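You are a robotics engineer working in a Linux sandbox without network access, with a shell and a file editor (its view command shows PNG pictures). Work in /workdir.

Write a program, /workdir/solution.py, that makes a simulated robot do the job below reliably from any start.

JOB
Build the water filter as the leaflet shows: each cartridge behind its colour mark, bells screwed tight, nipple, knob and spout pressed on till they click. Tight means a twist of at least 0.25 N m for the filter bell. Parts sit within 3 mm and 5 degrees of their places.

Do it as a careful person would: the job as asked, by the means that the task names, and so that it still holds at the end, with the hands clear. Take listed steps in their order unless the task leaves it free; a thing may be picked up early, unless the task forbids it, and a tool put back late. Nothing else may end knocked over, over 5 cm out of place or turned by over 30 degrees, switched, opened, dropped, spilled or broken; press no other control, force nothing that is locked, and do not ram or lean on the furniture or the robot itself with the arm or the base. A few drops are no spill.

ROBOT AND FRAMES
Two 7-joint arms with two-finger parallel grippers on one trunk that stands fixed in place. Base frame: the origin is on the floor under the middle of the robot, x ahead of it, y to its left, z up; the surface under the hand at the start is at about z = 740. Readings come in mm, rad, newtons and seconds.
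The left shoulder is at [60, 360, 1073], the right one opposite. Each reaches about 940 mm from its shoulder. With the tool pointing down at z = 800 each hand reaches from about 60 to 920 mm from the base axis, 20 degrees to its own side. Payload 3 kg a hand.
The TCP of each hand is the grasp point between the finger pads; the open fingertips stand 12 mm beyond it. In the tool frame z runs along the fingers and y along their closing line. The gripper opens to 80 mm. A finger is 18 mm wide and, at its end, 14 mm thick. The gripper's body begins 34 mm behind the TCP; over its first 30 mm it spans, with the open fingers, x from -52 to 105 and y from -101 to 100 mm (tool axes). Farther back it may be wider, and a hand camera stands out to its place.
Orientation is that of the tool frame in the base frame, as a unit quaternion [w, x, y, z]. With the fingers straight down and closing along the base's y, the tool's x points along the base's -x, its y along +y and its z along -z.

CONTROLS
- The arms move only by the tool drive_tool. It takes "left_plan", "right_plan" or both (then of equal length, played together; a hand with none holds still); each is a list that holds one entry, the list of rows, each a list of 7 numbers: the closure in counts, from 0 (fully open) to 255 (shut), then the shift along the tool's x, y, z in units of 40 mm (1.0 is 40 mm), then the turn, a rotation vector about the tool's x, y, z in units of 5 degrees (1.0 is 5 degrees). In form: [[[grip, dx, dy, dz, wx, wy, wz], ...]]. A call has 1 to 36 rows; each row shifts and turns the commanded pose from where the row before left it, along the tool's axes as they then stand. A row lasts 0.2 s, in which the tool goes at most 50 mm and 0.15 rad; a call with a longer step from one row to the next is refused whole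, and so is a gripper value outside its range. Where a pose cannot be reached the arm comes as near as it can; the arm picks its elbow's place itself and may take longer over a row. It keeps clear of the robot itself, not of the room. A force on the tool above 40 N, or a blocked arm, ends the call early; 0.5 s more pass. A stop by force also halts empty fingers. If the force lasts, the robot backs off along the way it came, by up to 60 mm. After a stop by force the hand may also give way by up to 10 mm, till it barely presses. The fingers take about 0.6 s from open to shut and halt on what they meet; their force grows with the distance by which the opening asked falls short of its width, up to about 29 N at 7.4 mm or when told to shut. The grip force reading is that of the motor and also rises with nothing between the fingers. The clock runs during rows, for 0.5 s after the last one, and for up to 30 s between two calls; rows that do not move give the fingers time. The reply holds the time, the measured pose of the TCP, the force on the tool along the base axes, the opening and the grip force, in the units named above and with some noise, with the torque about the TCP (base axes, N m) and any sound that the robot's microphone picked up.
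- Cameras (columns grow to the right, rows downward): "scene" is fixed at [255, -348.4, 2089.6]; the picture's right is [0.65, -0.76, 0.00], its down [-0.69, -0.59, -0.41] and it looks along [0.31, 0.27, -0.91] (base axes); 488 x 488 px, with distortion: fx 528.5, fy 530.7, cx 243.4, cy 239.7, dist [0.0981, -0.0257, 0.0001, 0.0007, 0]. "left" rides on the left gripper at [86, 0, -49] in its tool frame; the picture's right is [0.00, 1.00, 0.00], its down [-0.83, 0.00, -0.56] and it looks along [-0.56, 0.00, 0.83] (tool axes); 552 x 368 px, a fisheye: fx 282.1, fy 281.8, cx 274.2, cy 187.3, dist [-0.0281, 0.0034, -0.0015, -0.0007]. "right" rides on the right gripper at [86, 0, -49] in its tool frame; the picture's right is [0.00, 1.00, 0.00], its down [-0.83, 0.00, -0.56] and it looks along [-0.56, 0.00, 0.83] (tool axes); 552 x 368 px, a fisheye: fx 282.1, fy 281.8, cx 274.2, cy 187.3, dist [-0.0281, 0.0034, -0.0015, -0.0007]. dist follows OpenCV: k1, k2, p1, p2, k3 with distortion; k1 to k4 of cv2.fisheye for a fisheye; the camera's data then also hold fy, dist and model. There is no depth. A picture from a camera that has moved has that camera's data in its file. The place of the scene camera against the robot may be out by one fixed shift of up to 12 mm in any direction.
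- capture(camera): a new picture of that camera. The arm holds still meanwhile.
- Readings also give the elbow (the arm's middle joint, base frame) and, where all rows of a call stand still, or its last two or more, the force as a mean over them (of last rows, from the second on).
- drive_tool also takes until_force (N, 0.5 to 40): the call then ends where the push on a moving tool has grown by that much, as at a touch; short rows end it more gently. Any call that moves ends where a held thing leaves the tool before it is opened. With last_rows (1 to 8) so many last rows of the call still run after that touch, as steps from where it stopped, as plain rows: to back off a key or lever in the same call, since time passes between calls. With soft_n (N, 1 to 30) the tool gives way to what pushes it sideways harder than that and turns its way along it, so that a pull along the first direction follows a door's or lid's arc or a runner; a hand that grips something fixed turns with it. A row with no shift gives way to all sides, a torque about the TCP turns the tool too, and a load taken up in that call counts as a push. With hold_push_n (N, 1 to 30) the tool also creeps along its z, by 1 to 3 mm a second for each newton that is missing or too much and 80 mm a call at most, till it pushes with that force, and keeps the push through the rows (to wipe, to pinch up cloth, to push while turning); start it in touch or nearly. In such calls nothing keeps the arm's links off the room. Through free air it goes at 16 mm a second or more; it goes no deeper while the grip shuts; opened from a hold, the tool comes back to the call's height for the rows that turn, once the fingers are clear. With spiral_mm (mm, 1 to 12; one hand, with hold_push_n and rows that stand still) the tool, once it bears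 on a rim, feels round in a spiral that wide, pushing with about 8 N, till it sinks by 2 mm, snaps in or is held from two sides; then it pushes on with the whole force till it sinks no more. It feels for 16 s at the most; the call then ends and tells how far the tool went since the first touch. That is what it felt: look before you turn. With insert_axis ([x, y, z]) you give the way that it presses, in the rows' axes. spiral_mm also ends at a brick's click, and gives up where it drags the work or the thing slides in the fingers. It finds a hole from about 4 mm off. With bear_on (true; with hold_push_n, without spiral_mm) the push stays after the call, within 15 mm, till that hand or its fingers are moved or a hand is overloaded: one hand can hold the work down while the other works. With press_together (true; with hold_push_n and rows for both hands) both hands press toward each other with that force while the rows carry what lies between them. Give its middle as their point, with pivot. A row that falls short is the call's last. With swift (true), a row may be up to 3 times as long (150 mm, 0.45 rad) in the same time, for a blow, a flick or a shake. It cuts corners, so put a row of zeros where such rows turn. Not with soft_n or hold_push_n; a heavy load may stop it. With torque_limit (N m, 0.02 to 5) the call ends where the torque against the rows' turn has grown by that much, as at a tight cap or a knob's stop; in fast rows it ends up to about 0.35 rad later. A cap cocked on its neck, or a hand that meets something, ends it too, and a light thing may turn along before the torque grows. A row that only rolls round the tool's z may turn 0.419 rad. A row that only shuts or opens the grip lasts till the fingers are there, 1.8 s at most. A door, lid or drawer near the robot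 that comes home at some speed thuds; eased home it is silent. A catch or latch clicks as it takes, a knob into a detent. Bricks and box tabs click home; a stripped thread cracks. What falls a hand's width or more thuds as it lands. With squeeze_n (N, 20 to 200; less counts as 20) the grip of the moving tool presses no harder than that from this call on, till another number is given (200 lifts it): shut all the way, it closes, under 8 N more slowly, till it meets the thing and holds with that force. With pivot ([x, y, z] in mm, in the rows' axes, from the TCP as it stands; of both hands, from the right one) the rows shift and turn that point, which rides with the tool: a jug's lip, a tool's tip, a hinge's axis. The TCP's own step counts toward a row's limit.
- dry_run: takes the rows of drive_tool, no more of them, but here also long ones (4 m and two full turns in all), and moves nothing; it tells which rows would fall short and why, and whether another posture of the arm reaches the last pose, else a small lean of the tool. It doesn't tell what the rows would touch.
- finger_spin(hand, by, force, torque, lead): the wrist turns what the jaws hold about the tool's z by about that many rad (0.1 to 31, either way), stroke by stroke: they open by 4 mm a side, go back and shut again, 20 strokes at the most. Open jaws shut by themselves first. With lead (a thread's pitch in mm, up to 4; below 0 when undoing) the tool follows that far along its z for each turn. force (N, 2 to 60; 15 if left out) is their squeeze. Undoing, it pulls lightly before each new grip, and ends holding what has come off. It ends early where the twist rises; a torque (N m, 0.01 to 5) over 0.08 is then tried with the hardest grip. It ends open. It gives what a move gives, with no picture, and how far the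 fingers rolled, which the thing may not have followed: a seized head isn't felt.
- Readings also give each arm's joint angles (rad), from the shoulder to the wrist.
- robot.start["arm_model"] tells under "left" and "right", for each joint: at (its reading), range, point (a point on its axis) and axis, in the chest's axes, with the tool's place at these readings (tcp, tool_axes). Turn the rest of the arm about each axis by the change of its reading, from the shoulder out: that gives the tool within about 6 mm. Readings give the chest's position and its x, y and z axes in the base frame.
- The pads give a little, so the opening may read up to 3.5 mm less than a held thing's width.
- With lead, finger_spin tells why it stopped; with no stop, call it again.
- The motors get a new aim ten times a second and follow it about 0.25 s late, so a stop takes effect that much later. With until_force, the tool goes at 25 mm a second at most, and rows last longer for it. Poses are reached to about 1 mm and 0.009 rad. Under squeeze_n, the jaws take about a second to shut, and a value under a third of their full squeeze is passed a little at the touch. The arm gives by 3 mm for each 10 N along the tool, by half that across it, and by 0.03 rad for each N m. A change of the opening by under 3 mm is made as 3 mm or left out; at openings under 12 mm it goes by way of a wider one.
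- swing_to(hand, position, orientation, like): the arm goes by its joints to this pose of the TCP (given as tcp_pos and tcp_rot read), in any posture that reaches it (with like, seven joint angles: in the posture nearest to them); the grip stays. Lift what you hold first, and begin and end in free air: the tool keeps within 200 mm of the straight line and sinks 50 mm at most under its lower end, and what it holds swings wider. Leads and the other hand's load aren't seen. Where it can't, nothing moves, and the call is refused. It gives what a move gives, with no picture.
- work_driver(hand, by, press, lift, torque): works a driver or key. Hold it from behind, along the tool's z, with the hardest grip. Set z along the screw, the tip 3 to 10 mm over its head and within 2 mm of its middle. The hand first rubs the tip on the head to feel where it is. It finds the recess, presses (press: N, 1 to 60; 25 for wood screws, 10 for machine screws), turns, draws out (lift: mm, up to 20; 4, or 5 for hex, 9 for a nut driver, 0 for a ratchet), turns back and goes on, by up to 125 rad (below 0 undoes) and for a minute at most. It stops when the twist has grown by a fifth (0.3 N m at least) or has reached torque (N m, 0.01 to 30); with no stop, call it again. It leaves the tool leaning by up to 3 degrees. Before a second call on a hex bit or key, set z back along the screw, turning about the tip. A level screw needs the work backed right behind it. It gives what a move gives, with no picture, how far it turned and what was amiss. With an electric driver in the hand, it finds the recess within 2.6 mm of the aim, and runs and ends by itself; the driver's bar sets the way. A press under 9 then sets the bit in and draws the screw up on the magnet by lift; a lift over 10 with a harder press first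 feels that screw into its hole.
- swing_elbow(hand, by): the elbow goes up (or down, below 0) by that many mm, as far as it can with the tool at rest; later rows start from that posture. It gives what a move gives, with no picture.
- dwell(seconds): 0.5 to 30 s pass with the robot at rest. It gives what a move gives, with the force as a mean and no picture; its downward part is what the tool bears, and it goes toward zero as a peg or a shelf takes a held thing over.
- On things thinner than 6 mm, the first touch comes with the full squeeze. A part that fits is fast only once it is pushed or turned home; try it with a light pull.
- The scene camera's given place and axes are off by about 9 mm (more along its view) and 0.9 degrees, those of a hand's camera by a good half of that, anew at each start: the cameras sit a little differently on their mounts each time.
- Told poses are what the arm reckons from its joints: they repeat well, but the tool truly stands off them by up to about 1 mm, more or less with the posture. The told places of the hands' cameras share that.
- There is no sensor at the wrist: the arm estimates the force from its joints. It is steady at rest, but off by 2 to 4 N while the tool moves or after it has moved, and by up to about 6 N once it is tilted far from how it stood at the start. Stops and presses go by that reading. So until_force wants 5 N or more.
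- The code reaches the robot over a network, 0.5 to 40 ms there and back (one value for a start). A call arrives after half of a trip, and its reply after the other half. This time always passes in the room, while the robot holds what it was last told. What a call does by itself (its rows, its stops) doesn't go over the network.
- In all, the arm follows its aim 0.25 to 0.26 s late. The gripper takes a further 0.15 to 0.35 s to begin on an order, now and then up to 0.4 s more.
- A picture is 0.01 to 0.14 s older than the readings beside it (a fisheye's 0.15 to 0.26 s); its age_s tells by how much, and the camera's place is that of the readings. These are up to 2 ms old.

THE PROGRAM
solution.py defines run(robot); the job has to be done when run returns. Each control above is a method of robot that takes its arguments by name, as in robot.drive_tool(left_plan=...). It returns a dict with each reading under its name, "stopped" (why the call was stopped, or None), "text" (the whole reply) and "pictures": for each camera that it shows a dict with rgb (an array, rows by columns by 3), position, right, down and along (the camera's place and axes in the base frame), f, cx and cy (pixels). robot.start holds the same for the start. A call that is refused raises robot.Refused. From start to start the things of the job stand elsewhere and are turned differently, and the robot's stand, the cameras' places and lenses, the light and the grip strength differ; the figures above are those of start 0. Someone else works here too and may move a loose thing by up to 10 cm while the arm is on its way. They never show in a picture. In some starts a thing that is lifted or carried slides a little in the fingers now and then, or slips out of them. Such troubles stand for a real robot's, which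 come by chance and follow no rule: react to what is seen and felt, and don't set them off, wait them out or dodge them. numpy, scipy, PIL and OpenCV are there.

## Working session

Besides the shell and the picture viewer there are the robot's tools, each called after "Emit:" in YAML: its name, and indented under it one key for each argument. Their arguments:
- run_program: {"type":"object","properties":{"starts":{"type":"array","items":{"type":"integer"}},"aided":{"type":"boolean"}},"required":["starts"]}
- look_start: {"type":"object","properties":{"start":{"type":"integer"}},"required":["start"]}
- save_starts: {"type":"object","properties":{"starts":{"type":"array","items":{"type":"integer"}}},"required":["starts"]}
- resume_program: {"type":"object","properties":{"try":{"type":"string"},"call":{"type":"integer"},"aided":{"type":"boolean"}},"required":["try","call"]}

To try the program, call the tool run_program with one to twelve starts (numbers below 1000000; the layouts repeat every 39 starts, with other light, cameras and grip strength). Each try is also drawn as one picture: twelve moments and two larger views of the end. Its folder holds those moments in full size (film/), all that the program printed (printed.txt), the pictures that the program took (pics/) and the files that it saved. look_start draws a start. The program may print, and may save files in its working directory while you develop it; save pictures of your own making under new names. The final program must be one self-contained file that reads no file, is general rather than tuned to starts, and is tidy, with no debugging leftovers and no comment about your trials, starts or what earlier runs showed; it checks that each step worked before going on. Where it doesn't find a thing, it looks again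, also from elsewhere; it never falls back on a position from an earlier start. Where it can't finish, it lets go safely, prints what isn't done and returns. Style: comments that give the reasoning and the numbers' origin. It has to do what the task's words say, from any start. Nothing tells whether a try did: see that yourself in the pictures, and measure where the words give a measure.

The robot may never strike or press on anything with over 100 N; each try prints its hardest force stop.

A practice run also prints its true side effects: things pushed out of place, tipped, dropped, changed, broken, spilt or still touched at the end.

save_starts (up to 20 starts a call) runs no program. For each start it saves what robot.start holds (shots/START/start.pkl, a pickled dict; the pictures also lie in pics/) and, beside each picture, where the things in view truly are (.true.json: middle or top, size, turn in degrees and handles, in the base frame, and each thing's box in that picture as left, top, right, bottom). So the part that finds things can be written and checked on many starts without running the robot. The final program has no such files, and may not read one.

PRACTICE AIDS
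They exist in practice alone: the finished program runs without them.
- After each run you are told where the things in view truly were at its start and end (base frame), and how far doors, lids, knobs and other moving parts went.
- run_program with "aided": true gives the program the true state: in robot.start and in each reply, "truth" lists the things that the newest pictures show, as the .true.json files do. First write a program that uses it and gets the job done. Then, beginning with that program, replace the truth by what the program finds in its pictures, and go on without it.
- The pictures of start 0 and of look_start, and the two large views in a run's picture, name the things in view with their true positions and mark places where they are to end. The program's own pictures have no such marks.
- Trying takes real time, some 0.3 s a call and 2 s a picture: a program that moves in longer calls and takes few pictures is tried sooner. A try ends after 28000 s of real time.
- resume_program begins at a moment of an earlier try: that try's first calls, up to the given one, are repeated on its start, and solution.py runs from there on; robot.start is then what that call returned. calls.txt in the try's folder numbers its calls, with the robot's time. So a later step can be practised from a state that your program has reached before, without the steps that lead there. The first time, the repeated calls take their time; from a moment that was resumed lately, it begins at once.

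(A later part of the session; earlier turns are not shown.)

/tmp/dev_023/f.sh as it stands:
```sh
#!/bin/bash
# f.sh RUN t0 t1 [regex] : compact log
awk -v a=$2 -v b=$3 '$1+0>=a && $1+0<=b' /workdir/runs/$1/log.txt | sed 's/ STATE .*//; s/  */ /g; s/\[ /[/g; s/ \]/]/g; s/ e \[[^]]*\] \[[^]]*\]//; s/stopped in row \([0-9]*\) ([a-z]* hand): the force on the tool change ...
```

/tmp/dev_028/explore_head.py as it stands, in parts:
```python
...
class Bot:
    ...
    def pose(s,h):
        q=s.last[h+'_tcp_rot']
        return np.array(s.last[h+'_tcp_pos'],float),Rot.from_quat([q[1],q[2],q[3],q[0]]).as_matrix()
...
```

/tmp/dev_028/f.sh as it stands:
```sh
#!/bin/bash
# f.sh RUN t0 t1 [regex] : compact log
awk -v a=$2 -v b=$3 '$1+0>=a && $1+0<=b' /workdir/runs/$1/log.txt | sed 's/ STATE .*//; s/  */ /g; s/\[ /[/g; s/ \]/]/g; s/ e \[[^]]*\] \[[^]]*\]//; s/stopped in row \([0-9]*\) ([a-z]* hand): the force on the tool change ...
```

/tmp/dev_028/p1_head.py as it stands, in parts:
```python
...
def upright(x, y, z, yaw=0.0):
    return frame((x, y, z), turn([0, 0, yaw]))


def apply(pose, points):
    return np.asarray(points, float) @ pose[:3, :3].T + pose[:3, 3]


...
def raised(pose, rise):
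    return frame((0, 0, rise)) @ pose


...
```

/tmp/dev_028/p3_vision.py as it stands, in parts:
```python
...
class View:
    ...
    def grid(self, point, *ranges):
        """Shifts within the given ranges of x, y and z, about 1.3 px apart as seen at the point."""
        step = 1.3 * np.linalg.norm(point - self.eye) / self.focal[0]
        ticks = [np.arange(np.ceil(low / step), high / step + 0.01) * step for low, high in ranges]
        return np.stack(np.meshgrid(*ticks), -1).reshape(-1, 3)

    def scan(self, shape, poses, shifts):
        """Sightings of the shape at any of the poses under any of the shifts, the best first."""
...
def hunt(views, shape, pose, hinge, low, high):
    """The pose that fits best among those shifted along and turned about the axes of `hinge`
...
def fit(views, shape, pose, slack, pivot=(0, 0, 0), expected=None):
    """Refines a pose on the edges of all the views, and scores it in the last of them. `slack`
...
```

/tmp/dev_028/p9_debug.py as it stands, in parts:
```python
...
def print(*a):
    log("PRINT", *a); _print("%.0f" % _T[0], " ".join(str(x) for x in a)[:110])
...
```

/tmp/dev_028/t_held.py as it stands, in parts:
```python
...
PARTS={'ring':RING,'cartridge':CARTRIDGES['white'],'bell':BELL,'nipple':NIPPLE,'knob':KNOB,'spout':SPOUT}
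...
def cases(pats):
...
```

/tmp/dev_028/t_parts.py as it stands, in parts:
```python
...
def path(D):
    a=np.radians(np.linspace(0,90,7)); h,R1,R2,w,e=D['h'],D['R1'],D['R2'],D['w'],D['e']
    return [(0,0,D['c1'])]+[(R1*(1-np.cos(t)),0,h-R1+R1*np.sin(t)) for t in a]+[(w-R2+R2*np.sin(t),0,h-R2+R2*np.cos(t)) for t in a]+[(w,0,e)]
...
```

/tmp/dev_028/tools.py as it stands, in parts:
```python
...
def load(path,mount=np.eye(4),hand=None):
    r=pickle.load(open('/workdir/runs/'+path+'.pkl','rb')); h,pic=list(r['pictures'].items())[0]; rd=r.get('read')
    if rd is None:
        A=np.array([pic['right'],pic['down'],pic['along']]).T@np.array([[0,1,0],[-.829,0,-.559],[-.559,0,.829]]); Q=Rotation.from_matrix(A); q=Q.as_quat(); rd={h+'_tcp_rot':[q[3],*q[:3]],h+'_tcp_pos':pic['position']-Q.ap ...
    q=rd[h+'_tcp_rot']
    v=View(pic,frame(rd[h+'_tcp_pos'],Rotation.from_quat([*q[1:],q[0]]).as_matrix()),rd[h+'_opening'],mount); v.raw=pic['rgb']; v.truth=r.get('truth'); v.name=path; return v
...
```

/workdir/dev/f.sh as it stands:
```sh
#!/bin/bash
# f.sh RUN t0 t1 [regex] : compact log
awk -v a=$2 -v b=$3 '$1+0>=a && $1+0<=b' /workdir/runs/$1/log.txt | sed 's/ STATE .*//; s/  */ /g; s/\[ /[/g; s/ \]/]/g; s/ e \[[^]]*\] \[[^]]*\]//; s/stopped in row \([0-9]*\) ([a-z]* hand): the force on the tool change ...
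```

Emit:
run_program:
  starts: [1041,1044,1047,1050]
  aided: true

```text
start 1041: the program ran to its end; ended at 188 s after 113 calls; force stops 0; side effects: none; picture: runs/031_start1041/film.png
truly, at the start (base frame, mm): filter base middle [722.0, 75.0, 769.0], turned -94.0 degrees; seal ring middle [662.0, 491.0, 754.0], turned -102.0 degrees; sediment cartridge middle [828.0, 365.0, 792.0], turned -102.0 degrees; seal ring middle [644.0, 404.0, 754.0], turned -102.0 degrees; carbon cartridge middle [810.0, 279.0, 792.0], turned -102.0 degrees; seal ring middle [626.0, 318.0, 754.0], turned -102.0 degrees; ceramic cartridge middle [846.0, 451.0, 792.0], turned -102.0 degrees; filter bell middle [808.0, -151.0, 804.0], turned -94.0 degrees; filter bell middle [802.0, -239.0, 804.0], turned -94.0 degrees; filter bell middle [795.0, -327.0, 804.0], turned -94.0 degrees; hose nipple middle [725.0, 316.0, 770.0], turned -102.0 degrees; swan spout middle [643.0, -280.0, 817.0], turned -4.0 degrees; tap knob middle [632.0, -157.0, 755.0], turned -94.0 degrees; baking tray middle [717.0, -233.0, 749.0], turned -94.0 degrees; aluminium tray middle [740.0, 384.0, 749.0], turned -102.0 degrees
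truly, at the end (base frame, mm): filter base middle [722.0, 75.0, 769.0], turned -94.0 degrees; seal ring middle [662.0, 490.0, 754.0], turned -102.0 degrees; sediment cartridge middle [828.0, 365.0, 792.0], turned -102.0 degrees; seal ring middle [644.0, 404.0, 754.0], turned -102.0 degrees; carbon cartridge middle [810.0, 279.0, 792.0], turned -102.0 degrees; seal ring middle [626.0, 318.0, 754.0], turned -102.0 degrees; ceramic cartridge middle [846.0, 451.0, 792.0], turned -102.0 degrees; filter bell middle [808.0, -151.0, 804.0], turned -94.0 degrees; filter bell middle [802.0, -239.0, 804.0], turned -94.0 degrees; filter bell middle [795.0, -327.0, 804.0], turned -94.0 degrees; hose nipple middle [687.0, 190.0, 800.0], turned -110.0 degrees; swan spout middle [641.0, -31.0, 848.0], turned -94.0 degrees; tap knob middle [632.0, -157.0, 755.0], turned -94.0 degrees; aluminium tray middle [740.0, 384.0, 749.0], turned -102.0 degrees; baking tray middle [717.0, -233.0, 749.0], turned -94.0 degrees
65 nipple: fake drop
137 spout: fake drop
184 The filter is built.
end 188 s, 113 calls

start 1044: the program ran to its end; ended at 200 s after 116 calls; force stops 0; side effects: none; picture: runs/031_start1044/film.png
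truly, at the start (base frame, mm): filter base middle [636.0, -72.0, 769.0], turned -89.0 degrees; seal ring middle [612.0, 340.0, 754.0], turned -102.0 degrees; sediment cartridge middle [778.0, 215.0, 792.0], turned -102.0 degrees; seal ring middle [594.0, 254.0, 754.0], turned -102.0 degrees; carbon cartridge middle [760.0, 129.0, 792.0], turned -102.0 degrees; seal ring middle [576.0, 168.0, 754.0], turned -102.0 degrees; ceramic cartridge middle [796.0, 301.0, 792.0], turned -102.0 degrees; filter bell middle [748.0, -303.0, 804.0], turned -86.0 degrees; filter bell middle [754.0, -391.0, 804.0], turned -86.0 degrees; filter bell middle [760.0, -478.0, 804.0], turned -86.0 degrees; hose nipple middle [675.0, 166.0, 770.0], turned -102.0 degrees; swan spout middle [603.0, -453.0, 817.0], turned 4.0 degrees; tap knob middle [575.0, -333.0, 755.0], turned -86.0 degrees; baking tray middle [669.0, -396.0, 749.0], turned -86.0 degrees; aluminium tray middle [690.0, 234.0, 749.0], turned -102.0 degrees
truly, at the end (base frame, mm): filter base middle [636.0, -72.0, 769.0], turned -89.0 degrees; seal ring middle [612.0, 340.0, 754.0], turned -102.0 degrees; sediment cartridge middle [778.0, 215.0, 792.0], turned -102.0 degrees; seal ring middle [594.0, 254.0, 754.0], turned -102.0 degrees; carbon cartridge middle [760.0, 129.0, 792.0], turned -102.0 degrees; seal ring middle [576.0, 168.0, 754.0], turned -102.0 degrees; ceramic cartridge middle [796.0, 301.0, 792.0], turned -102.0 degrees; filter bell middle [748.0, -303.0, 804.0], turned -86.0 degrees; filter bell middle [754.0, -391.0, 804.0], turned -86.0 degrees; filter bell middle [760.0, -478.0, 804.0], turned -86.0 degrees; hose nipple middle [590.0, 39.0, 800.0], turned -114.0 degrees; swan spout middle [567.0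, -186.0, 848.0], turned -88.0 degrees; tap knob middle [575.0, -333.0, 755.0], turned -86.0 degrees; baking tray middle [669.0, -396.0, 749.0], turned -86.0 degrees; aluminium tray middle [690.0, 234.0, 749.0], turned -102.0 degrees
67 nipple: fake drop
139 spout: fake drop
197 The filter is built.
end 200 s, 116 calls

start 1047: the program ran to its end; ended at 187 s after 112 calls; force stops 0; side effects: none; picture: runs/031_start1047/film.png
truly, at the start (base frame, mm): filter base middle [648.0, 23.0, 769.0], turned -88.0 degrees; seal ring middle [592.0, 454.0, 754.0], turned -97.0 degrees; sediment cartridge middle [768.0, 344.0, 792.0], turned -97.0 degrees; seal ring middle [582.0, 367.0, 754.0], turned -97.0 degrees; carbon cartridge middle [758.0, 257.0, 792.0], turned -97.0 degrees; seal ring middle [571.0, 279.0, 754.0], turned -97.0 degrees; ceramic cartridge middle [779.0, 431.0, 792.0], turned -97.0 degrees; filter bell middle [766.0, -194.0, 804.0], turned -88.0 degrees; filter bell middle [769.0, -282.0, 804.0], turned -88.0 degrees; filter bell middle [771.0, -370.0, 804.0], turned -88.0 degrees; hose nipple middle [670.0, 285.0, 770.0], turned -97.0 degrees; swan spout middle [615.0, -338.0, 817.0], turned 2.0 degrees; tap knob middle [592.0, -217.0, 755.0], turned -88.0 degrees; aluminium tray middle [679.0, 355.0, 749.0], turned -97.0 degrees; baking tray middle [684.0, -284.0, 749.0], turned -88.0 degrees
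truly, at the end (base frame, mm): filter base middle [648.0, 23.0, 769.0], turned -88.0 degrees; seal ring middle [592.0, 454.0, 754.0], turned -97.0 degrees; sediment cartridge middle [768.0, 344.0, 792.0], turned -97.0 degrees; seal ring middle [582.0, 367.0, 754.0], turned -97.0 degrees; carbon cartridge middle [758.0, 257.0, 792.0], turned -97.0 degrees; seal ring middle [571.0, 279.0, 754.0], turned -97.0 degrees; ceramic cartridge middle [779.0, 431.0, 792.0], turned -97.0 degrees; filter bell middle [766.0, -194.0, 804.0], turned -88.0 degrees; filter bell middle [768.0, -282.0, 804.0], turned -88.0 degrees; filter bell middle [771.0, -370.0, 804.0], turned -88.0 degrees; hose nipple middle [602.0, 134.0, 800.0], turned -113.0 degrees; swan spout middle [579.0, -92.0, 848.0], turned -87.0 degrees; tap knob middle [592.0, -217.0, 755.0], turned -88.0 degrees; aluminium tray middle [679.0, 355.0, 749.0], turned -97.0 degrees; baking tray middle [684.0, -284.0, 749.0], turned -88.0 degrees
64 nipple: fake drop
136 spout: fake drop
184 The filter is built.
end 187 s, 112 calls

start 1050: the program ran to its end; ended at 183 s after 110 calls; force stops 0; side effects: none; picture: runs/031_start1050/film.png
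truly, at the start (base frame, mm): filter base middle [664.0, -25.0, 769.0], turned -86.0 degrees; seal ring middle [612.0, 390.0, 754.0], turned -102.0 degrees; sediment cartridge middle [778.0, 265.0, 792.0], turned -102.0 degrees; seal ring middle [594.0, 304.0, 754.0], turned -102.0 degrees; carbon cartridge middle [760.0, 179.0, 792.0], turned -102.0 degrees; seal ring middle [576.0, 218.0, 754.0], turned -102.0 degrees; ceramic cartridge middle [796.0, 351.0, 792.0], turned -102.0 degrees; filter bell middle [769.0, -243.0, 804.0], turned -92.0 degrees; filter bell middle [766.0, -331.0, 804.0], turned -92.0 degrees; filter bell middle [763.0, -419.0, 804.0], turned -92.0 degrees; hose nipple middle [675.0, 216.0, 770.0], turned -102.0 degrees; swan spout middle [609.0, -378.0, 817.0], turned -2.0 degrees; tap knob middle [593.0, -256.0, 755.0], turned -92.0 degrees; aluminium tray middle [690.0, 284.0, 749.0], turned -102.0 degrees; baking tray middle [681.0, -329.0, 749.0], turned -92.0 degrees
truly, at the end (base frame, mm): filter base middle [664.0, -25.0, 769.0], turned -87.0 degrees; seal ring middle [612.0, 390.0, 754.0], turned -102.0 degrees; sediment cartridge middle [778.0, 265.0, 792.0], turned -102.0 degrees; seal ring middle [594.0, 304.0, 754.0], turned -102.0 degrees; carbon cartridge middle [760.0, 179.0, 792.0], turned -102.0 degrees; seal ring middle [576.0, 218.0, 754.0], turned -102.0 degrees; ceramic cartridge middle [796.0, 351.0, 792.0], turned -102.0 degrees; filter bell middle [769.0, -243.0, 804.0], turned -92.0 degrees; filter bell middle [766.0, -331.0, 804.0], turned -92.0 degrees; filter bell middle [763.0, -419.0, 804.0], turned -92.0 degrees; hose nipple middle [614.0, 84.0, 800.0], turned -116.0 degrees; swan spout middle [599.0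, -142.0, 848.0], turned -86.0 degrees; tap knob middle [593.0, -256.0, 755.0], turned -92.0 degrees; baking tray middle [681.0, -329.0, 749.0], turned -92.0 degrees; aluminium tray middle [690.0, 284.0, 749.0], turned -102.0 degrees
64 nipple: fake drop
135 spout: fake drop
180 The filter is built.
end 183 s, 110 calls
```

```bash
cd /workdir; for s in 1041 1044 1047 1050; do W=200 dev/f.sh 031_start$s 138 175 | grep -v "fit base" | grep -E "fit| o 9" | head -9; echo; done
```

```text
 151.5 fit spout v91 sc 0.83 [645.04 -247.56 745.03] lean [0.38 -2.49] yaw -94.7 vs exp [-0.24 -0.48 0.02] [-0.53 -0.04 -1.16] | err [-0.85 0.44 -2.28] tilt 3 yaw -4.0
 156.3 fit spout v94 sc 0.79 [645.06 -246.76 745.12] lean [0.52 -2.9] yaw -95.0 vs exp [-0.8 -0.05 0.05] [-0.17 0.4 -0.32] | err [-0.82 0.74 -2.42] tilt 3 yaw -4.0
 157.5 #95 r [645.3 -251.7 851.4] hd105 tl2 F [3.04, 0.8, 0.29] o 9.4 g 33.1 
 159.4 #96 r [643.9 -247.1 876.5] hd105 tl0 F [0.26, 0.04, -0.2] o 9.4 g 33.6 
 163.7 #97 r [647.3 -40.2 1030.5] hd16 tl0 F [-0.19, 0.87, 0.26] o 9.4 g 33.2 
 163.7 fit spout v98 sc 0.68 [647.06 -41.19 925.76] lean [-0.09 0.3] yaw 175.5 vs exp [-0.55 0.56 1.7] [0.15 0.2 -0.14] | err [1.04 0.46 -0.3] tilt 0 yaw -94.0
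 165.8 #99 r [670.3 -33.6 904.3] hd16 tl0 F [0.54, 1.95, 0.53] o 9.4 g 32.8 
 165.8 fit spout v100 sc 0.58 [669.45 -33.9 801.47] lean [0.23 0.04] yaw 176.4 vs exp [0.32 -0.07 1.92] [0.08 -0.15 0.89] | err [0.8 -0.02 0.59] tilt 0 yaw -94.0
 167.1 #101 r [670.6 -33.3 896.9] hd15 tl0 F [-1.13, 1.77, 1.53] o 9.4 g 32.6 

 156.1 fit spout v90 sc 0.80 [601.47 -420.68 744.99] lean [0.38 -2.1] yaw -87.1 vs exp [-0.39 -0.54 -0.03] [-0.28 -0.38 0.12] | err [0.43 -0.26 -1.14] tilt 2 yaw 2.0
 161.1 fit spout v93 sc 0.82 [601.26 -420.45 744.75] lean [0.49 -1.92] yaw -87.2 vs exp [0.58 -0.24 -0.21] [-0.12 -0.17 -0.12] | err [0.3 0.19 -1.27] tilt 2 yaw 2.0
 162.3 #94 r [602.5 -424.2 851.7] hd113 tl2 F [0.75, 2.12, -1.33] o 9.4 g 33.1 
 164.2 #95 r [603. -420. 876.3] hd113 tl0 F [-1.53, 2.3, -1.32] o 9.4 g 32.7 
 168.6 #96 r [572.4 -195.6 1031.4] hd22 tl0 F [-0.44, 1.88, -1.45] o 9.4 g 33.0 
 168.6 fit spout v97 sc 0.59 [572.16 -196.37 925.87] lean [0.06 0.07] yaw -178.7 vs exp [-0.16 0.65 1.24] [0.04 0.05 -1.01] | err [-0.75 -0.92 -0.1] tilt 0 yaw -89.0
 170.6 #98 r [596.3 -185.8 906.] hd22 tl0 F [-0.71, 1.37, -2.78] o 9.4 g 32.9 
 170.6 fit spout v99 sc 0.50 [595.93 -186.62 800.42] lean [0.12 -0.] yaw -179.0 vs exp [0.13 0.04 -0.05] [-0.07 -0.06 -0.21] | err [-0.91 -1.15 0.48] tilt 0 yaw -89.0

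 151.3 fit spout v90 sc 0.83 [614.48 -304.87 745.07] lean [0.89 -2.08] yaw -90.9 vs exp [-0.56 -1.3 0.04] [-0.89 -0.42 -0.75] | err [0.17 1.54 -3.04] tilt 3 yaw -1.0
 156.0 fit spout v93 sc 0.80 [614.41 -304.1 745.08] lean [0.79 -2.5] yaw -93.6 vs exp [0.02 -0.06 0.01] [-0.07 0.36 1.28] | err [-1.4 1.84 -3.23] tilt 3 yaw -1.0
 157.2 #94 r [616.1 -308.9 851.2] hd109 tl2 F [0.19, 0.01, 0.65] o 9.1 g 33.9 
 159.2 #95 r [614.3 -305.3 875.5] hd109 tl0 F [0.1, -0.93, -0.81] o 9.1 g 34.5 
 163.3 #96 r [584.7 -101.3 1030.5] hd22 tl0 F [-0.01, 0.01, -0.04] o 9.1 g 33.7 
 163.3 fit spout v97 sc 0.76 [585.21 -101.19 925.6] lean [-0.21 -0.1] yaw -178.3 vs exp [-0.17 -0. 1.32] [-0.08 0.1 -0.46] | err [1.96 0.82 -1.51] tilt 1 yaw -88.0
 165.3 #98 r [609.5 -90.1 905.6] hd22 tl0 F [-0.7, 0.23, 0.09] o 9.1 g 34.2 
 165.3 fit spout v99 sc 0.62 [609.94 -90.15 800.08] lean [-0.14 -0.09] yaw -178.5 vs exp [-0.13 0.12 -0.62] [-0.01 0.04 -0.21] | err [1.78 0.99 -1.99] tilt 0 yaw -88.0
 166.7 #100 r [608.4 -89.3 899.1] hd23 tl1 F [-0.25, 0.05, -0.04] o 9.1 g 34.4 

 150.0 fit spout v90 sc 0.81 [611.23 -343.77 745.01] lean [0.45 -3.22] yaw -93.0 vs exp [-0.29 0.05 0.] [-0.57 0.7 -1.09] | err [0.3 3.27 -3.72] tilt 4 yaw -3.0
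 154.7 fit spout v93 sc 0.78 [610.98 -342.93 745.] lean [0.37 -3.25] yaw -94.8 vs exp [0.75 0.64 0.04] [-0.03 0.02 0.19] | err [-0.98 4.13 -3.74] tilt 4 yaw -2.0
 155.9 #94 r [612.5 -349.5 851.3] hd107 tl3 F [-1.03, -0.93, -0.48] o 9.2 g 38.0 
 157.8 #95 r [612.5 -343.1 876.1] hd107 tl0 F [0.45, -1.25, -0.94] o 9.2 g 38.5 
 161.9 #96 r [605.4 -149.1 1031.1] hd24 tl0 F [-0.69, -1.84, -0.62] o 9.2 g 37.9 
 161.9 fit spout v97 sc 0.66 [604.76 -148.5 926.14] lean [0.32 -0.35] yaw -177.4 vs exp [-0.12 -0.77 1.48] [-0.41 0.04 -0.91] | err [2.19 1.73 -2.71] tilt 1 yaw -88.0
 163.9 #98 r [629.1 -139.1 905.3] hd24 tl0 F [0.31, -1.45, -0.93] o 9.2 g 37.9 
 163.9 fit spout v99 sc 0.63 [629.35 -138.85 799.6] lean [-0.15 -0.3] yaw -177.0 vs exp [-0.19 0.08 -0.74] [-0.11 0.1 -0.48] | err [2.19 2.27 -3.49] tilt 1 yaw -87.0
 165.2 #100 r [629.3 -137.5 899.7] hd25 tl1 F [-0.26, -1.3, -0.96] o 9.2 g 38.1 
```

```bash
cd /workdir; cat > dev/t_slide.py <<'E'
import sys,glob,pickle,numpy as np
sys.path.insert(0,'/workdir/dev')
from tools import *
# true pose of the held thing in the tool frame, over the pictures in which it is held
for pre in sys.argv[1:]:
  for f in sorted(glob.glob(f'/workdir/runs/{pre}_*/debug.pkl')):
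    D=pickle.load(open(f,'rb')); prev=None
    for n,v in D['views'].items():
        T=[t for t in v['truth'] if any(k in t['name'] for k in ('ring','cartridge','bell','knob','nipple','spout'))]
        if not T: continue
        tcp=v['tool'][:3,3]; t=min(T,key=lambda t:np.linalg.norm(np.array(t['centre'])-tcp))
        k=t['name'].split()[-1]; w=dict(ring=5.3,cartridge=35.4,bell=57.5,knob=26.4,nipple=9.5,spout=9.5)[k]
        if abs(v['opening']-w)<2.5 and np.linalg.norm(np.array(t['centre'])-tcp)<80:
            dz=tcp[2]-t['centre'][2]
            D.setdefault('o',[]).append((k,n,round(dz,1),t['tilt']))
    nominal=dict(ring=10,cartridge=33,bell=50,knob=6,nipple=18,spout=34)
    print(f.split('/')[-2],[o for o in D.get('o',[]) if abs(o[2]-nominal[o[0]])>4 or o[3]>3])
E
python3 dev/t_slide.py 023 027 028 | cut -c1-260
```

```text
023_start39 [('ring', 42, np.float64(10.0), 7)]
023_start40 []
023_start41 []
023_start42 []
023_start46 []
023_start47 []
023_start48 [('spout', 338, np.float64(42.2), 2), ('spout', 340, np.float64(43.0), 3), ('spout', 355, np.float64(45.2), 8), ('spout', 357, np.float64(41.3), 2)]
023_start49 []
023_start50 []
023_start51 [('ring', 100, np.float64(8.1), 4), ('bell', 190, np.float64(56.3), 0), ('bell', 192, np.float64(56.0), 0)]
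023_start52 []
023_start53 [('spout', 353, np.float64(50.3), 23), ('spout', 355, np.float64(50.5), 22), ('spout', 358, np.float64(50.3), 22), ('spout', 360, np.float64(49.8), 22), ('spout', 362, np.float64(49.8), 22), ('spout', 364, np.float64(49.9), 21), ('spout', 387, np.f
027_start1029 []
027_start1030 []
027_start1031 []
027_start1032 []
027_start1033 []
027_start1034 []
027_start1035 []
027_start1036 []
027_start1037 []
027_start1038 []
027_start1039 []
027_start1040 []
028_start1041 [('ring', 39, np.float64(7.8), 4)]
028_start1042 []
028_start1043 []
028_start1044 []
028_start1045 []
028_start1046 []
028_start1047 []
028_start1048 []
028_start1049 [('ring', 94, np.float64(8.2), 5), ('bell', 194, np.float64(55.1), 1), ('bell', 196, np.float64(55.6), 0)]
028_start1050 [('cartridge', 144, np.float64(55.8), 0), ('cartridge', 146, np.float64(56.3), 0), ('nipple', 309, np.float64(24.4), 1), ('nipple', 311, np.float64(24.9), 1)]
028_start1051 [('ring', 41, np.float64(11.8), 4)]
028_start1052 []
```

```bash
cd /workdir; grep -l "ring slipped\|ring is not seen\|seal ring.*left the tool" runs/*/log.txt runs/*/printed.txt 2>/dev/null; grep -h "PRINT" runs/0[012]*/log.txt | grep -i "ring" | cut -c1-150 | sort | uniq -c | sort -rn | head -20; W=220 dev/f.sh 028_start1050 262 300 | grep -v "fit base"
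```

```text
      1  323.9 PRINT seal ring 1: the ring does not lie flat round the neck
      1  277.6 PRINT seal ring 1: the ring does not lie flat round the neck
      1  216.9 PRINT seal ring 1: fake drop
      1  213.4 PRINT seal ring 1: fake drop
      1  211.8 PRINT seal ring 1: fake drop
      1  204.0 PRINT seal ring 1: fake drop
      1  158.4 PRINT seal ring 2: the ring does not lie flat round the neck
      1  156.1 PRINT seal ring 1: the ring does not lie round the neck
      1  156.1 PRINT Not done: seal ring 1, cartridge 3, cartridge 2, cartridge 1, setting on bell 1, screwing bell 1 tight, setting on bell 2, screwing bell 
      1  153.0 PRINT seal ring 1: the hand met something on its way to the seal ring
      1  151.9 PRINT Not done: seal ring 2, seal ring 1, cartridge 3, cartridge 2, cartridge 1, setting on bell 1, screwing bell 1 tight, setting on bell 2, s
      1  150.5 PRINT seal ring 2: the seal ring is no longer where it was
      1  148.5 PRINT seal ring 2: the ring does not lie flat round the neck
      1  147.5 PRINT Not done: seal ring 3, seal ring 2, seal ring 1, cartridge 3, cartridge 2, cartridge 1, setting on bell 1, screwing bell 1 tight, setting
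      1  146.1 PRINT seal ring 3: the seal ring is no longer where it was
      1  145.1 PRINT seal ring 2: fake drop
      1  144.6 PRINT seal ring 1: the ring does not lie round the neck
      1  141.9 PRINT seal ring 2: the seal ring is no longer where it was
      1  139.3 PRINT seal ring 2: fake drop
      1  138.9 PRINT seal ring 2: fake drop
 263.6 #148 l [696. -109.9 878.] hd-36 tl2 F [1.0, -0.5, 0.1] o 34.8 g 37.7 ["TOUCH row 13
 264.7 #149 l [695.9 -109.9 878.] hd-36 tl2 F [0.62, -0.5, 0.27] o 56.0 g 0.1 
 266.0 #150 l [696. -110. 902.7] hd-36 tl2 F [0.12, -0.63, -0.4] o 56.0 g 0.0 
 267.5 #151 l [695.8 -108.2 940.6] hd-36 tl0 F [0.29, -0.69, -0.19] o 56.0 g 0.0 
 267.5 fit cartridge v152 sc 0.81 [695.6 -107.66 774.33] lean [0.14 0.07] yaw -176.1 vs exp [-0.03 0.05 0.33] [0.06 -0.15 0.] | err [0.72 1.39 0.33] tilt 0 yaw -150.0
 267.5 STEP cartridge 2 call 152
 271.0 #153 l [543.7 296.3 1060.1] hd-0 tl0 F [0.78, 1.27, -0.39] o 56.0 g 0.2 
 272.1 #155 l [544. 296. 1060.2] hd-0 tl0 F [1.05, 0.61, -0.48] o 56.0 g 0.1 
 274.8 #156 l [757. 181.4 904.1] hd-39 tl0 F [1.01, -0.26, -0.35] o 56.0 g 0.0 
 274.8 fit cartridge v157 sc 0.80 [761.04 179.62 744.1] lean [0. 0.] yaw -39.4 vs exp [-0.61 0.22 0.1] [-0. 0. 0.] | err [1.04 0.62 0.1] tilt 0 yaw -102.0
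 276.0 #158 l [761.4 179.7 889.8] hd-39 tl0 F [0.22, -0.55, 0.34] o 56.0 g 0.0 
 279.5 #159 l [761.4 179.2 825.4] hd-39 tl0 F [0.39, 0.11, -1.32] o 56.0 g 0.0 
 279.5 fit cartridge v160 sc 0.76 [761.29 179.88 744.27] lean [0. 0.] yaw -39.4 vs exp [-0.53 -0.1 0.18] [-0. 0. 0.] | err [1.29 0.88 0.27] tilt 0 yaw -102.0
 281.3 #161 l [760.9 179.2 825.5] hd-40 tl0 F [0.47, -0.29, -0.48] o 35.6 g 38.0 
 282.8 #162 l [760.5 179.7 849.9] hd-40 tl0 F [0.69, -0.35, -0.78] o 35.6 g 38.2 
 285.8 #163 l [676.5 -13.6 1005.6] hd-31 tl0 F [0.29, -0.34, -1.5] o 35.6 g 38.0 
 285.8 fit cartridge v164 sc 0.74 [676.76 -13.11 924.73] lean [0.02 0.21] yaw -31.4 vs exp [0.13 0.56 0.53] [-0.19 -0.09 -0.] | err [1.78 0.07 0.73] tilt 0 yaw -94.0
 285.8 fit cartridge v164 sc 0.76 [676.85 -13.18 924.79] lean [-0.26 0.4] yaw -31.4 vs exp [0.24 0.55 0.59] [-0.21 -0.43 0.] | err [1.63 0.16 0.79] tilt 0 yaw -94.0
 288.5 #165 l [689. -23.1 891.5] hd-31 tl0 F [0.58, -0.43, -1.97] o 35.6 g 38.0 
 288.5 fit cartridge v166 sc 0.69 [689.74 -21.42 810.36] lean [-0.08 -0.18] yaw -30.9 vs exp [-0.02 0.64 -0.28] [-0.06 -0.01 -0.] | err [1.68 0.43 0.36] tilt 0 yaw -93.0
 288.5 fit cartridge v166 sc 0.63 [687.23 -19.34 791.81] lean [1.98 -1.89] yaw -30.8 vs exp [-3.23 1.06 -18.83] [0.36 2.63 0.] | err [0.89 1.08 -18.24] tilt 0 yaw -93.0
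 290.6 #167 l [689.1 -22.7 885.] hd-31 tl0 F [0.68, -0.6, -1.14] o 35.6 g 38.1 
 293.7 #168 l [690.1 -23.2 855.5] hd-31 tl0 F [1.2, -1.1, 0.2] o 35.6 g 38.5 ["TOUCH row 13
 294.8 #169 l [690.1 -23.2 855.5] hd-31 tl0 F [0.94, -1.13, 0.09] o 55.6 g 0.1 
 296.1 #170 l [690. -23.2 879.9] hd-31 tl0 F [0.57, -0.03, -0.53] o 55.6 g 0.0 
 297.9 #171 l [689.1 -21.7 940.3] hd-31 tl0 F [0.86, -0.28, -0.17] o 55.6 g 0.0 
 297.9 fit cartridge v172 sc 0.77 [689.82 -21.79 774.34] lean [0.03 0.2] yaw -176.0 vs exp [-0.19 -0.18 0.34] [0.2 -0.05 0.] | err [0.85 0.38 0.34] tilt 0 yaw -93.0
 297.9 STEP cartridge 1 call 172
```

```bash
cd /workdir; cat dev/tools.py | head -30; cat dev/t_h3.py | head -40; W=220 dev/f.sh 028_start1050 254 263 | grep -v "fit base"; nproc
```

```text
import pickle,json,sys,time
src=''.join(open(f'/workdir/dev/{n}.py').read() for n in ('p1_head','p2_shapes','p3_vision','p4_kit')); exec(src)
np.set_printoptions(suppress=True,precision=2,linewidth=200)
def load(path,mount=np.eye(4),hand=None):
    r=pickle.load(open('/workdir/runs/'+path+'.pkl','rb')); h,pic=list(r['pictures'].items())[0]; rd=r.get('read')
    if rd is None:
        A=np.array([pic['right'],pic['down'],pic['along']]).T@np.array([[0,1,0],[-.829,0,-.559],[-.559,0,.829]]); Q=Rotation.from_matrix(A); q=Q.as_quat(); rd={h+'_tcp_rot':[q[3],*q[:3]],h+'_tcp_pos':pic['position']-Q.apply([86,0,-49]),h+'_opening':80}
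    q=rd[h+'_tcp_rot']
    v=View(pic,frame(rd[h+'_tcp_pos'],Rotation.from_quat([*q[1:],q[0]]).as_matrix()),rd[h+'_opening'],mount); v.raw=pic['rgb']; v.truth=r.get('truth'); v.name=path; return v
def draw(v,items,sc=2,box=None,gam=.75):
    im=(255*(v.raw[:,:,::-1]/255.)**gam).astype(np.uint8); im[v.usable==0]=im[v.usable==0]//2+np.uint8([40,0,40])
    im=cv2.resize(im,None,fx=sc,fy=sc,interpolation=cv2.INTER_CUBIC); allp=[]
    for shape,pose in items:
        P,_,n=v.outline(shape,pose); uv=(v.project(apply(pose,P))+.5)*sc-.5; allp.append(uv)
        for u,w in uv: cv2.circle(im,(int(round(u*8)),int(round(w*8))),6,(0,0,255),-1,cv2.LINE_AA,3)
    if box:
        uv=np.vstack(allp); c=(uv.min(0)+uv.max(0))/2 if len(uv) else np.array(im.shape[1::-1])/2; im=cv2.getRectSubPix(im,box,(float(int(c[0])),float(int(c[1]))))
    return np.ascontiguousarray(im[::-1,::-1])
def grid(ims,cols,out='/workdir/v/a.png'):
    ims=list(ims)
    while len(ims)%cols: ims.append(ims[0]*0)
    cv2.imwrite(out,np.vstack([np.hstack(ims[i:i+cols]) for i in range(0,len(ims),cols)]))
def mshow(m): return np.r_[m[:3,3],Rotation.from_matrix(m[:3,:3]).as_rotvec(degrees=True)]
from scipy.spatial import cKDTree
def dimstep(build,D,keys,items,span=1.5,sig=1.0):
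    """one Gauss-Newton step on dimensions; items = [(view,pose)]"""
    S=build(D); M=[v.match(S,p,span) for v,p in items]
    def res(D):
        S=build(D); o=[]
        for (v,p),m in zip(items,M):
import sys; sys.path.insert(0,'/workdir/dev')
from t_held import *
import time
np.set_printoptions(precision=1,floatmode='fixed',sign=' ')
C={}
for run,f,v,expected,b in cases(sys.argv[1:]):
    if f['name']=='spout': continue
    C.setdefault((run,f['n']),[]).append((f,v))
R={}
for (run,n),L in C.items():
    if len(L)!=2: continue
    (t,v),(m,_)=L; name=t['name']; part=PARTS[name]; shape=replace(part.shape,spots=[]); pv=(0,0,part.hold+10); expected=t['expected']
    hinge=upright(*apply(v.tool,(0,0,2.9)),np.degrees(np.arctan2(-v.tool[0,1],v.tool[1,1])))
    t0=time.time()
    s=fit([v],shape,hunt([v],shape,expected,hinge,(-3,-1,-20,-2,-14,0),(3,1,4,2,14,0)),(1,.5,6,1.5,4,0),pv,expected)
    mg=0 if name=='ring' else .15
    old=m['pose'] if m['score']>t['score']+mg else t['pose']; new=s.pose if s.score>t['score']+mg else t['pose']
    eo,tl=err(v,name,old); en,_=err(v,name,new)
    R.setdefault(name,[]).append(np.r_[eo,lean_of(old)-tl,en,lean_of(new)-tl,t['score'],m['score'],s.score,time.time()-t0])
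    if np.abs(eo-en).max()>1.5 or (name!='ring' and s.score>t['score']+mg): print(run,n,name,'%.2f %.2f %.2f'%(t['score'],m['score'],s.score),eo,'%.1f'%lean_of(old),en,'%.1f'%lean_of(new),tl)
for n,r in R.items():
    r=np.array(r); print(n,len(r),'old',r[:,:4].mean(0),r[:,:4].std(0),'new',r[:,4:8].mean(0),r[:,4:8].std(0),(100*r[:,8:11].mean(0)),r[:,11].mean())
 255.8 #143 l [675.7 -92.8 1007.8] hd-36 tl2 F [-1.24, -0.38, -1.56] o 34.8 g 38.0 
 255.8 fit cartridge v144 sc 0.49 [676.54 -91.8 922.65] lean [-0.15 -0.02] yaw -36.3 vs exp [-0.48 1.8 -3.35] [0.44 0.17 0.] | err [1.41 0.18 18.65] tilt 0 yaw -150.0
 255.8 fit cartridge v144 sc 0.73 [676.32 -91.47 904.66] lean [-0.41 0.18] yaw -36.3 vs exp [-0.94 2.05 -21.35] [0.44 -0.16 -0.] | err [0.97 0.68 0.66] tilt 0 yaw -150.0
 258.7 #145 l [695.7 -108.1 913.3] hd-37 tl2 F [1.0, -0.92, -2.58] o 34.8 g 38.1 
 258.7 fit cartridge v146 sc 0.76 [695.87 -106.22 810.12] lean [-0.1 -0.06] yaw -36.8 vs exp [0.22 0.01 -0.04] [-0.07 -0.11 0.] | err [0.79 0.72 1.12] tilt 0 yaw -150.0
 258.7 fit cartridge v146 sc 0.76 [695.96 -106.32 810.13] lean [-0.21 0.05] yaw -36.8 vs exp [0.34 -0.01 -0.04] [-0.1 -0.26 0.] | err [0.79 0.73 1.13] tilt 0 yaw -150.0
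 260.5 #147 l [695.5 -110. 907.] hd-36 tl2 F [0.22, -0.23, -2.3] o 34.8 g 38.3 
2
```

```bash
cd /workdir; cat dev/t_held.py | head -30; cat > dev/t_sl.py <<'E'
import sys; sys.path.insert(0,'/workdir/dev')
from t_held import *
LOW=float(sys.argv[1]); C={}
for run,f,v,expected,b in cases(sys.argv[2:]):
    if f['name'] in('spout','ring'): continue
    C.setdefault((run,f['n']),[]).append((f,v))
R={}; k=0
for (run,n),L in C.items():
    if len(L)!=2: continue
    (t,v),(m,_)=L; name=t['name']; part=PARTS[name]; shape=replace(part.shape,spots=[]); pv=(0,0,part.hold+10)
    good=m['pose'] if m['score']>t['score']+.15 else t['pose']
    high=good[2,3]>880; k+=1
    pads=apply(v.tool,(0,0,2.9)); hinge=upright(*pads,np.degrees(np.arctan2(-v.tool[0,1],v.tool[1,1])))
    for d in (0,6,12,20):
        if d and name in('cartridge','bell') and (k//2)%3: continue
        expected=raised(good,d) if d else t['expected']
        start=v.scan(shape,[expected],v.grid(pads,(0,0),(0,0),(-3,3)))[0].pose
        a=fit([v],shape,start,(.2,.5,2,.3,.2,0),pv,expected)
        s=fit([v],shape,hunt([v],shape,expected,hinge,(-3,-1,-LOW,-2,-14,0),(3,1,4,2,14,0)),(1,.5,6,1.5,4,0),pv,expected)
        R.setdefault((name,high,d),[]).append((s.score-a.score,a.pose[2,3]-good[2,3],s.pose[2,3]-good[2,3]))
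pickle.dump(R,open('/tmp/sl.pkl','wb'))
for key in sorted(R):
    r=np.array(R[key]); e=np.where(r[:,0]>.15,r[:,2],r[:,1])
    print(key,len(r),'margin pct',np.percentile(r[:,0],[0,10,50,90,100]).round(2),'z wrong>3: %d'%(np.abs(e)>3).sum(),'hunt wrong: %d'%(np.abs(r[:,2])>3).sum(), 'max margin of wrong hunts',r[np.abs(r[:,2])>3,0].max(initial=-1).round(2))
E
time python3 dev/t_sl.py 26 028
```

```text
import sys; sys.path.insert(0,'/workdir/dev')
from show import *
PARTS={'ring':RING,'cartridge':CARTRIDGES['white'],'bell':BELL,'nipple':NIPPLE,'knob':KNOB,'spout':SPOUT}
CEN={"ring": (0, 0, 2), "cartridge": (0, 0, 48), "bell": (0, 0, 59.3), "knob": (0, 0, 11), "base": (0, 0, 29), "nipple": (0, 0, 24), "spout": (29, 0, 73.3)}
def cases(pats):
  for run in sorted(g for p in pats for g in glob.glob(f'/workdir/runs/{p}*')):
    D=dbg(run.split('/')[-1]); F=D['fits']; grasp=None
    for i,f in enumerate(F):
        if f['name']=='base': continue
        if f['expected'] is None: grasp=None; continue
        if f['front']: continue
        v=view(D,f['n'])
        if grasp is None: grasp=inverse(f['expected'])@v.tool
        b=F[i+1] if i+1<len(F) and F[i+1]['name']=='base' else None
        yield run[-11:],f,v,v.tool@inverse(grasp),b
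def err(v,name,pose):
    c=apply(pose,CEN[name]); T=min((t for t in v.truth if name in t['name']),key=lambda t:np.linalg.norm(c-t['centre']))
    ah=unit(-v.tool[:3,0]*(1,1,0)); R=np.array([ah,np.cross((0,0,1),ah),(0,0,1)]); return R@(c-T['centre']),T['tilt']
if __name__=='__main__':
  np.set_printoptions(precision=1,floatmode='fixed',sign=' ')
  out=[]
  for run,f,v,expected,b in cases(sys.argv[1:]):
    part=PARTS[f['name']]; shape=replace(part.shape,spots=[]); pv=(0,0,part.hold+10)
    h=v.scan(shape,[expected],v.grid(expected[:3,3],(0,0),(0,0),(-3,3)))[0]
    t=fit([v],shape,h.pose,(.2,.5,2,.3,.2,0 if part is not SPOUT else 2),pv,expected)
    e0,tl=err(v,f['name'],expected); e1,_=err(v,f['name'],t.pose); e2,_=err(v,f['name'],f['pose'])
    out.append((f['name'],run,f['n'],'tilt %d'%tl,'exp',e0,'%.1f'%lean_of(expected),'| tight %.2f'%t.score,e1,'%.1f'%lean_of(t.pose),'| loose %.2f'%f['score'],e2,'%.1f'%lean_of(f['pose']),f['score']-t.score,e0,e1,e2))
  for n in PARTS:
    o=[x for x in out if x[0]==n]
    if not o: continue
('bell', np.False_, 0) 36 margin pct [-0.01  0.    0.02  0.05  0.1 ] z wrong>3: 0 hunt wrong: 0 max margin of wrong hunts -1.0
('bell', np.False_, 6) 12 margin pct [0.04 0.06 0.12 0.25 0.26] z wrong>3: 0 hunt wrong: 0 max margin of wrong hunts -1.0
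('bell', np.False_, 12) 12 margin pct [0.23 0.24 0.29 0.35 0.36] z wrong>3: 0 hunt wrong: 0 max margin of wrong hunts -1.0
('bell', np.False_, 20) 12 margin pct [0.35 0.37 0.4  0.46 0.47] z wrong>3: 0 hunt wrong: 0 max margin of wrong hunts -1.0
('bell', np.True_, 0) 36 margin pct [-0.01 -0.    0.01  0.05  0.06] z wrong>3: 0 hunt wrong: 0 max margin of wrong hunts -1.0
('bell', np.True_, 6) 12 margin pct [0.05 0.09 0.2  0.26 0.27] z wrong>3: 0 hunt wrong: 0 max margin of wrong hunts -1.0
('bell', np.True_, 12) 12 margin pct [0.21 0.24 0.32 0.36 0.42] z wrong>3: 0 hunt wrong: 0 max margin of wrong hunts -1.0
('bell', np.True_, 20) 12 margin pct [0.29 0.32 0.37 0.42 0.44] z wrong>3: 0 hunt wrong: 0 max margin of wrong hunts -1.0
('cartridge', np.False_, 0) 36 margin pct [-0.13 -0.07 -0.    0.02  0.04] z wrong>3: 0 hunt wrong: 6 max margin of wrong hunts 0.03
('cartridge', np.False_, 6) 12 margin pct [-0.09 -0.05  0.02  0.13  0.26] z wrong>3: 6 hunt wrong: 1 max margin of wrong hunts 0.01
('cartridge', np.False_, 12) 12 margin pct [-0.09 -0.03  0.09  0.2   0.23] z wrong>3: 9 hunt wrong: 3 max margin of wrong hunts 0.14
('cartridge', np.False_, 20) 12 margin pct [0.02 0.04 0.18 0.26 0.28] z wrong>3: 6 hunt wrong: 2 max margin of wrong hunts 0.23
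('cartridge', np.True_, 0) 36 margin pct [-0.09 -0.05  0.    0.04  0.25] z wrong>3: 0 hunt wrong: 2 max margin of wrong hunts 0.02
('cartridge', np.True_, 6) 12 margin pct [-0.    0.    0.07  0.24  0.3 ] z wrong>3: 4 hunt wrong: 0 max margin of wrong hunts -1.0
('cartridge', np.True_, 12) 12 margin pct [0.11 0.12 0.23 0.32 0.36] z wrong>3: 3 hunt wrong: 1 max margin of wrong hunts 0.17
('cartridge', np.True_, 20) 12 margin pct [0.15 0.17 0.25 0.35 0.4 ] z wrong>3: 1 hunt wrong: 0 max margin of wrong hunts -1.0
('knob', np.False_, 0) 12 margin pct [-0.03 -0.    0.01  0.08  0.1 ] z wrong>3: 0 hunt wrong: 0 max margin of wrong hunts -1.0
('knob', np.False_, 6) 12 margin pct [0.64 0.72 0.75 1.04 1.09] z wrong>3: 0 hunt wrong: 0 max margin of wrong hunts -1.0
('knob', np.False_, 12) 12 margin pct [0.64 0.67 0.77 0.94 0.97] z wrong>3: 0 hunt wrong: 0 max margin of wrong hunts -1.0
('knob', np.False_, 20) 12 margin pct [0.08 0.15 0.38 0.59 0.6 ] z wrong>3: 3 hunt wrong: 3 max margin of wrong hunts 0.38
('knob', np.True_, 0) 12 margin pct [-0.01 -0.01  0.01  0.05  0.08] z wrong>3: 0 hunt wrong: 0 max margin of wrong hunts -1.0
('knob', np.True_, 6) 12 margin pct [0.6  0.63 0.8  0.87 0.91] z wrong>3: 0 hunt wrong: 0 max margin of wrong hunts -1.0
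('knob', np.True_, 12) 12 margin pct [0.61 0.75 0.78 0.86 0.88] z wrong>3: 0 hunt wrong: 0 max margin of wrong hunts -1.0
('knob', np.True_, 20) 12 margin pct [-0.01 -0.    0.36  0.59  0.62] z wrong>3: 5 hunt wrong: 5 max margin of wrong hunts 0.1
('nipple', np.False_, 0) 12 margin pct [-0.05 -0.01  0.03  0.07  0.15] z wrong>3: 0 hunt wrong: 0 max margin of wrong hunts -1.0
('nipple', np.False_, 6) 12 margin pct [0.33 0.42 0.45 0.54 0.54] z wrong>3: 0 hunt wrong: 0 max margin of wrong hunts -1.0
('nipple', np.False_, 12) 12 margin pct [0.36 0.41 0.53 0.64 0.64] z wrong>3: 0 hunt wrong: 0 max margin of wrong hunts -1.0
('nipple', np.False_, 20) 12 margin pct [0.49 0.51 0.57 0.72 0.82] z wrong>3: 0 hunt wrong: 0 max margin of wrong hunts -1.0
('nipple', np.True_, 0) 12 margin pct [-0.01  0.    0.07  0.1   0.2 ] z wrong>3: 0 hunt wrong: 0 max margin of wrong hunts -1.0
('nipple', np.True_, 6) 12 margin pct [0.4  0.43 0.52 0.55 0.58] z wrong>3: 0 hunt wrong: 0 max margin of wrong hunts -1.0
('nipple', np.True_, 12) 12 margin pct [0.45 0.48 0.59 0.66 0.78] z wrong>3: 0 hunt wrong: 0 max margin of wrong hunts -1.0
('nipple', np.True_, 20) 12 margin pct [0.61 0.63 0.73 0.78 0.81] z wrong>3: 0 hunt wrong: 0 max margin of wrong hunts -1.0
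real	5m53.037s
user	5m22.148s
sys	0m30.254s
```

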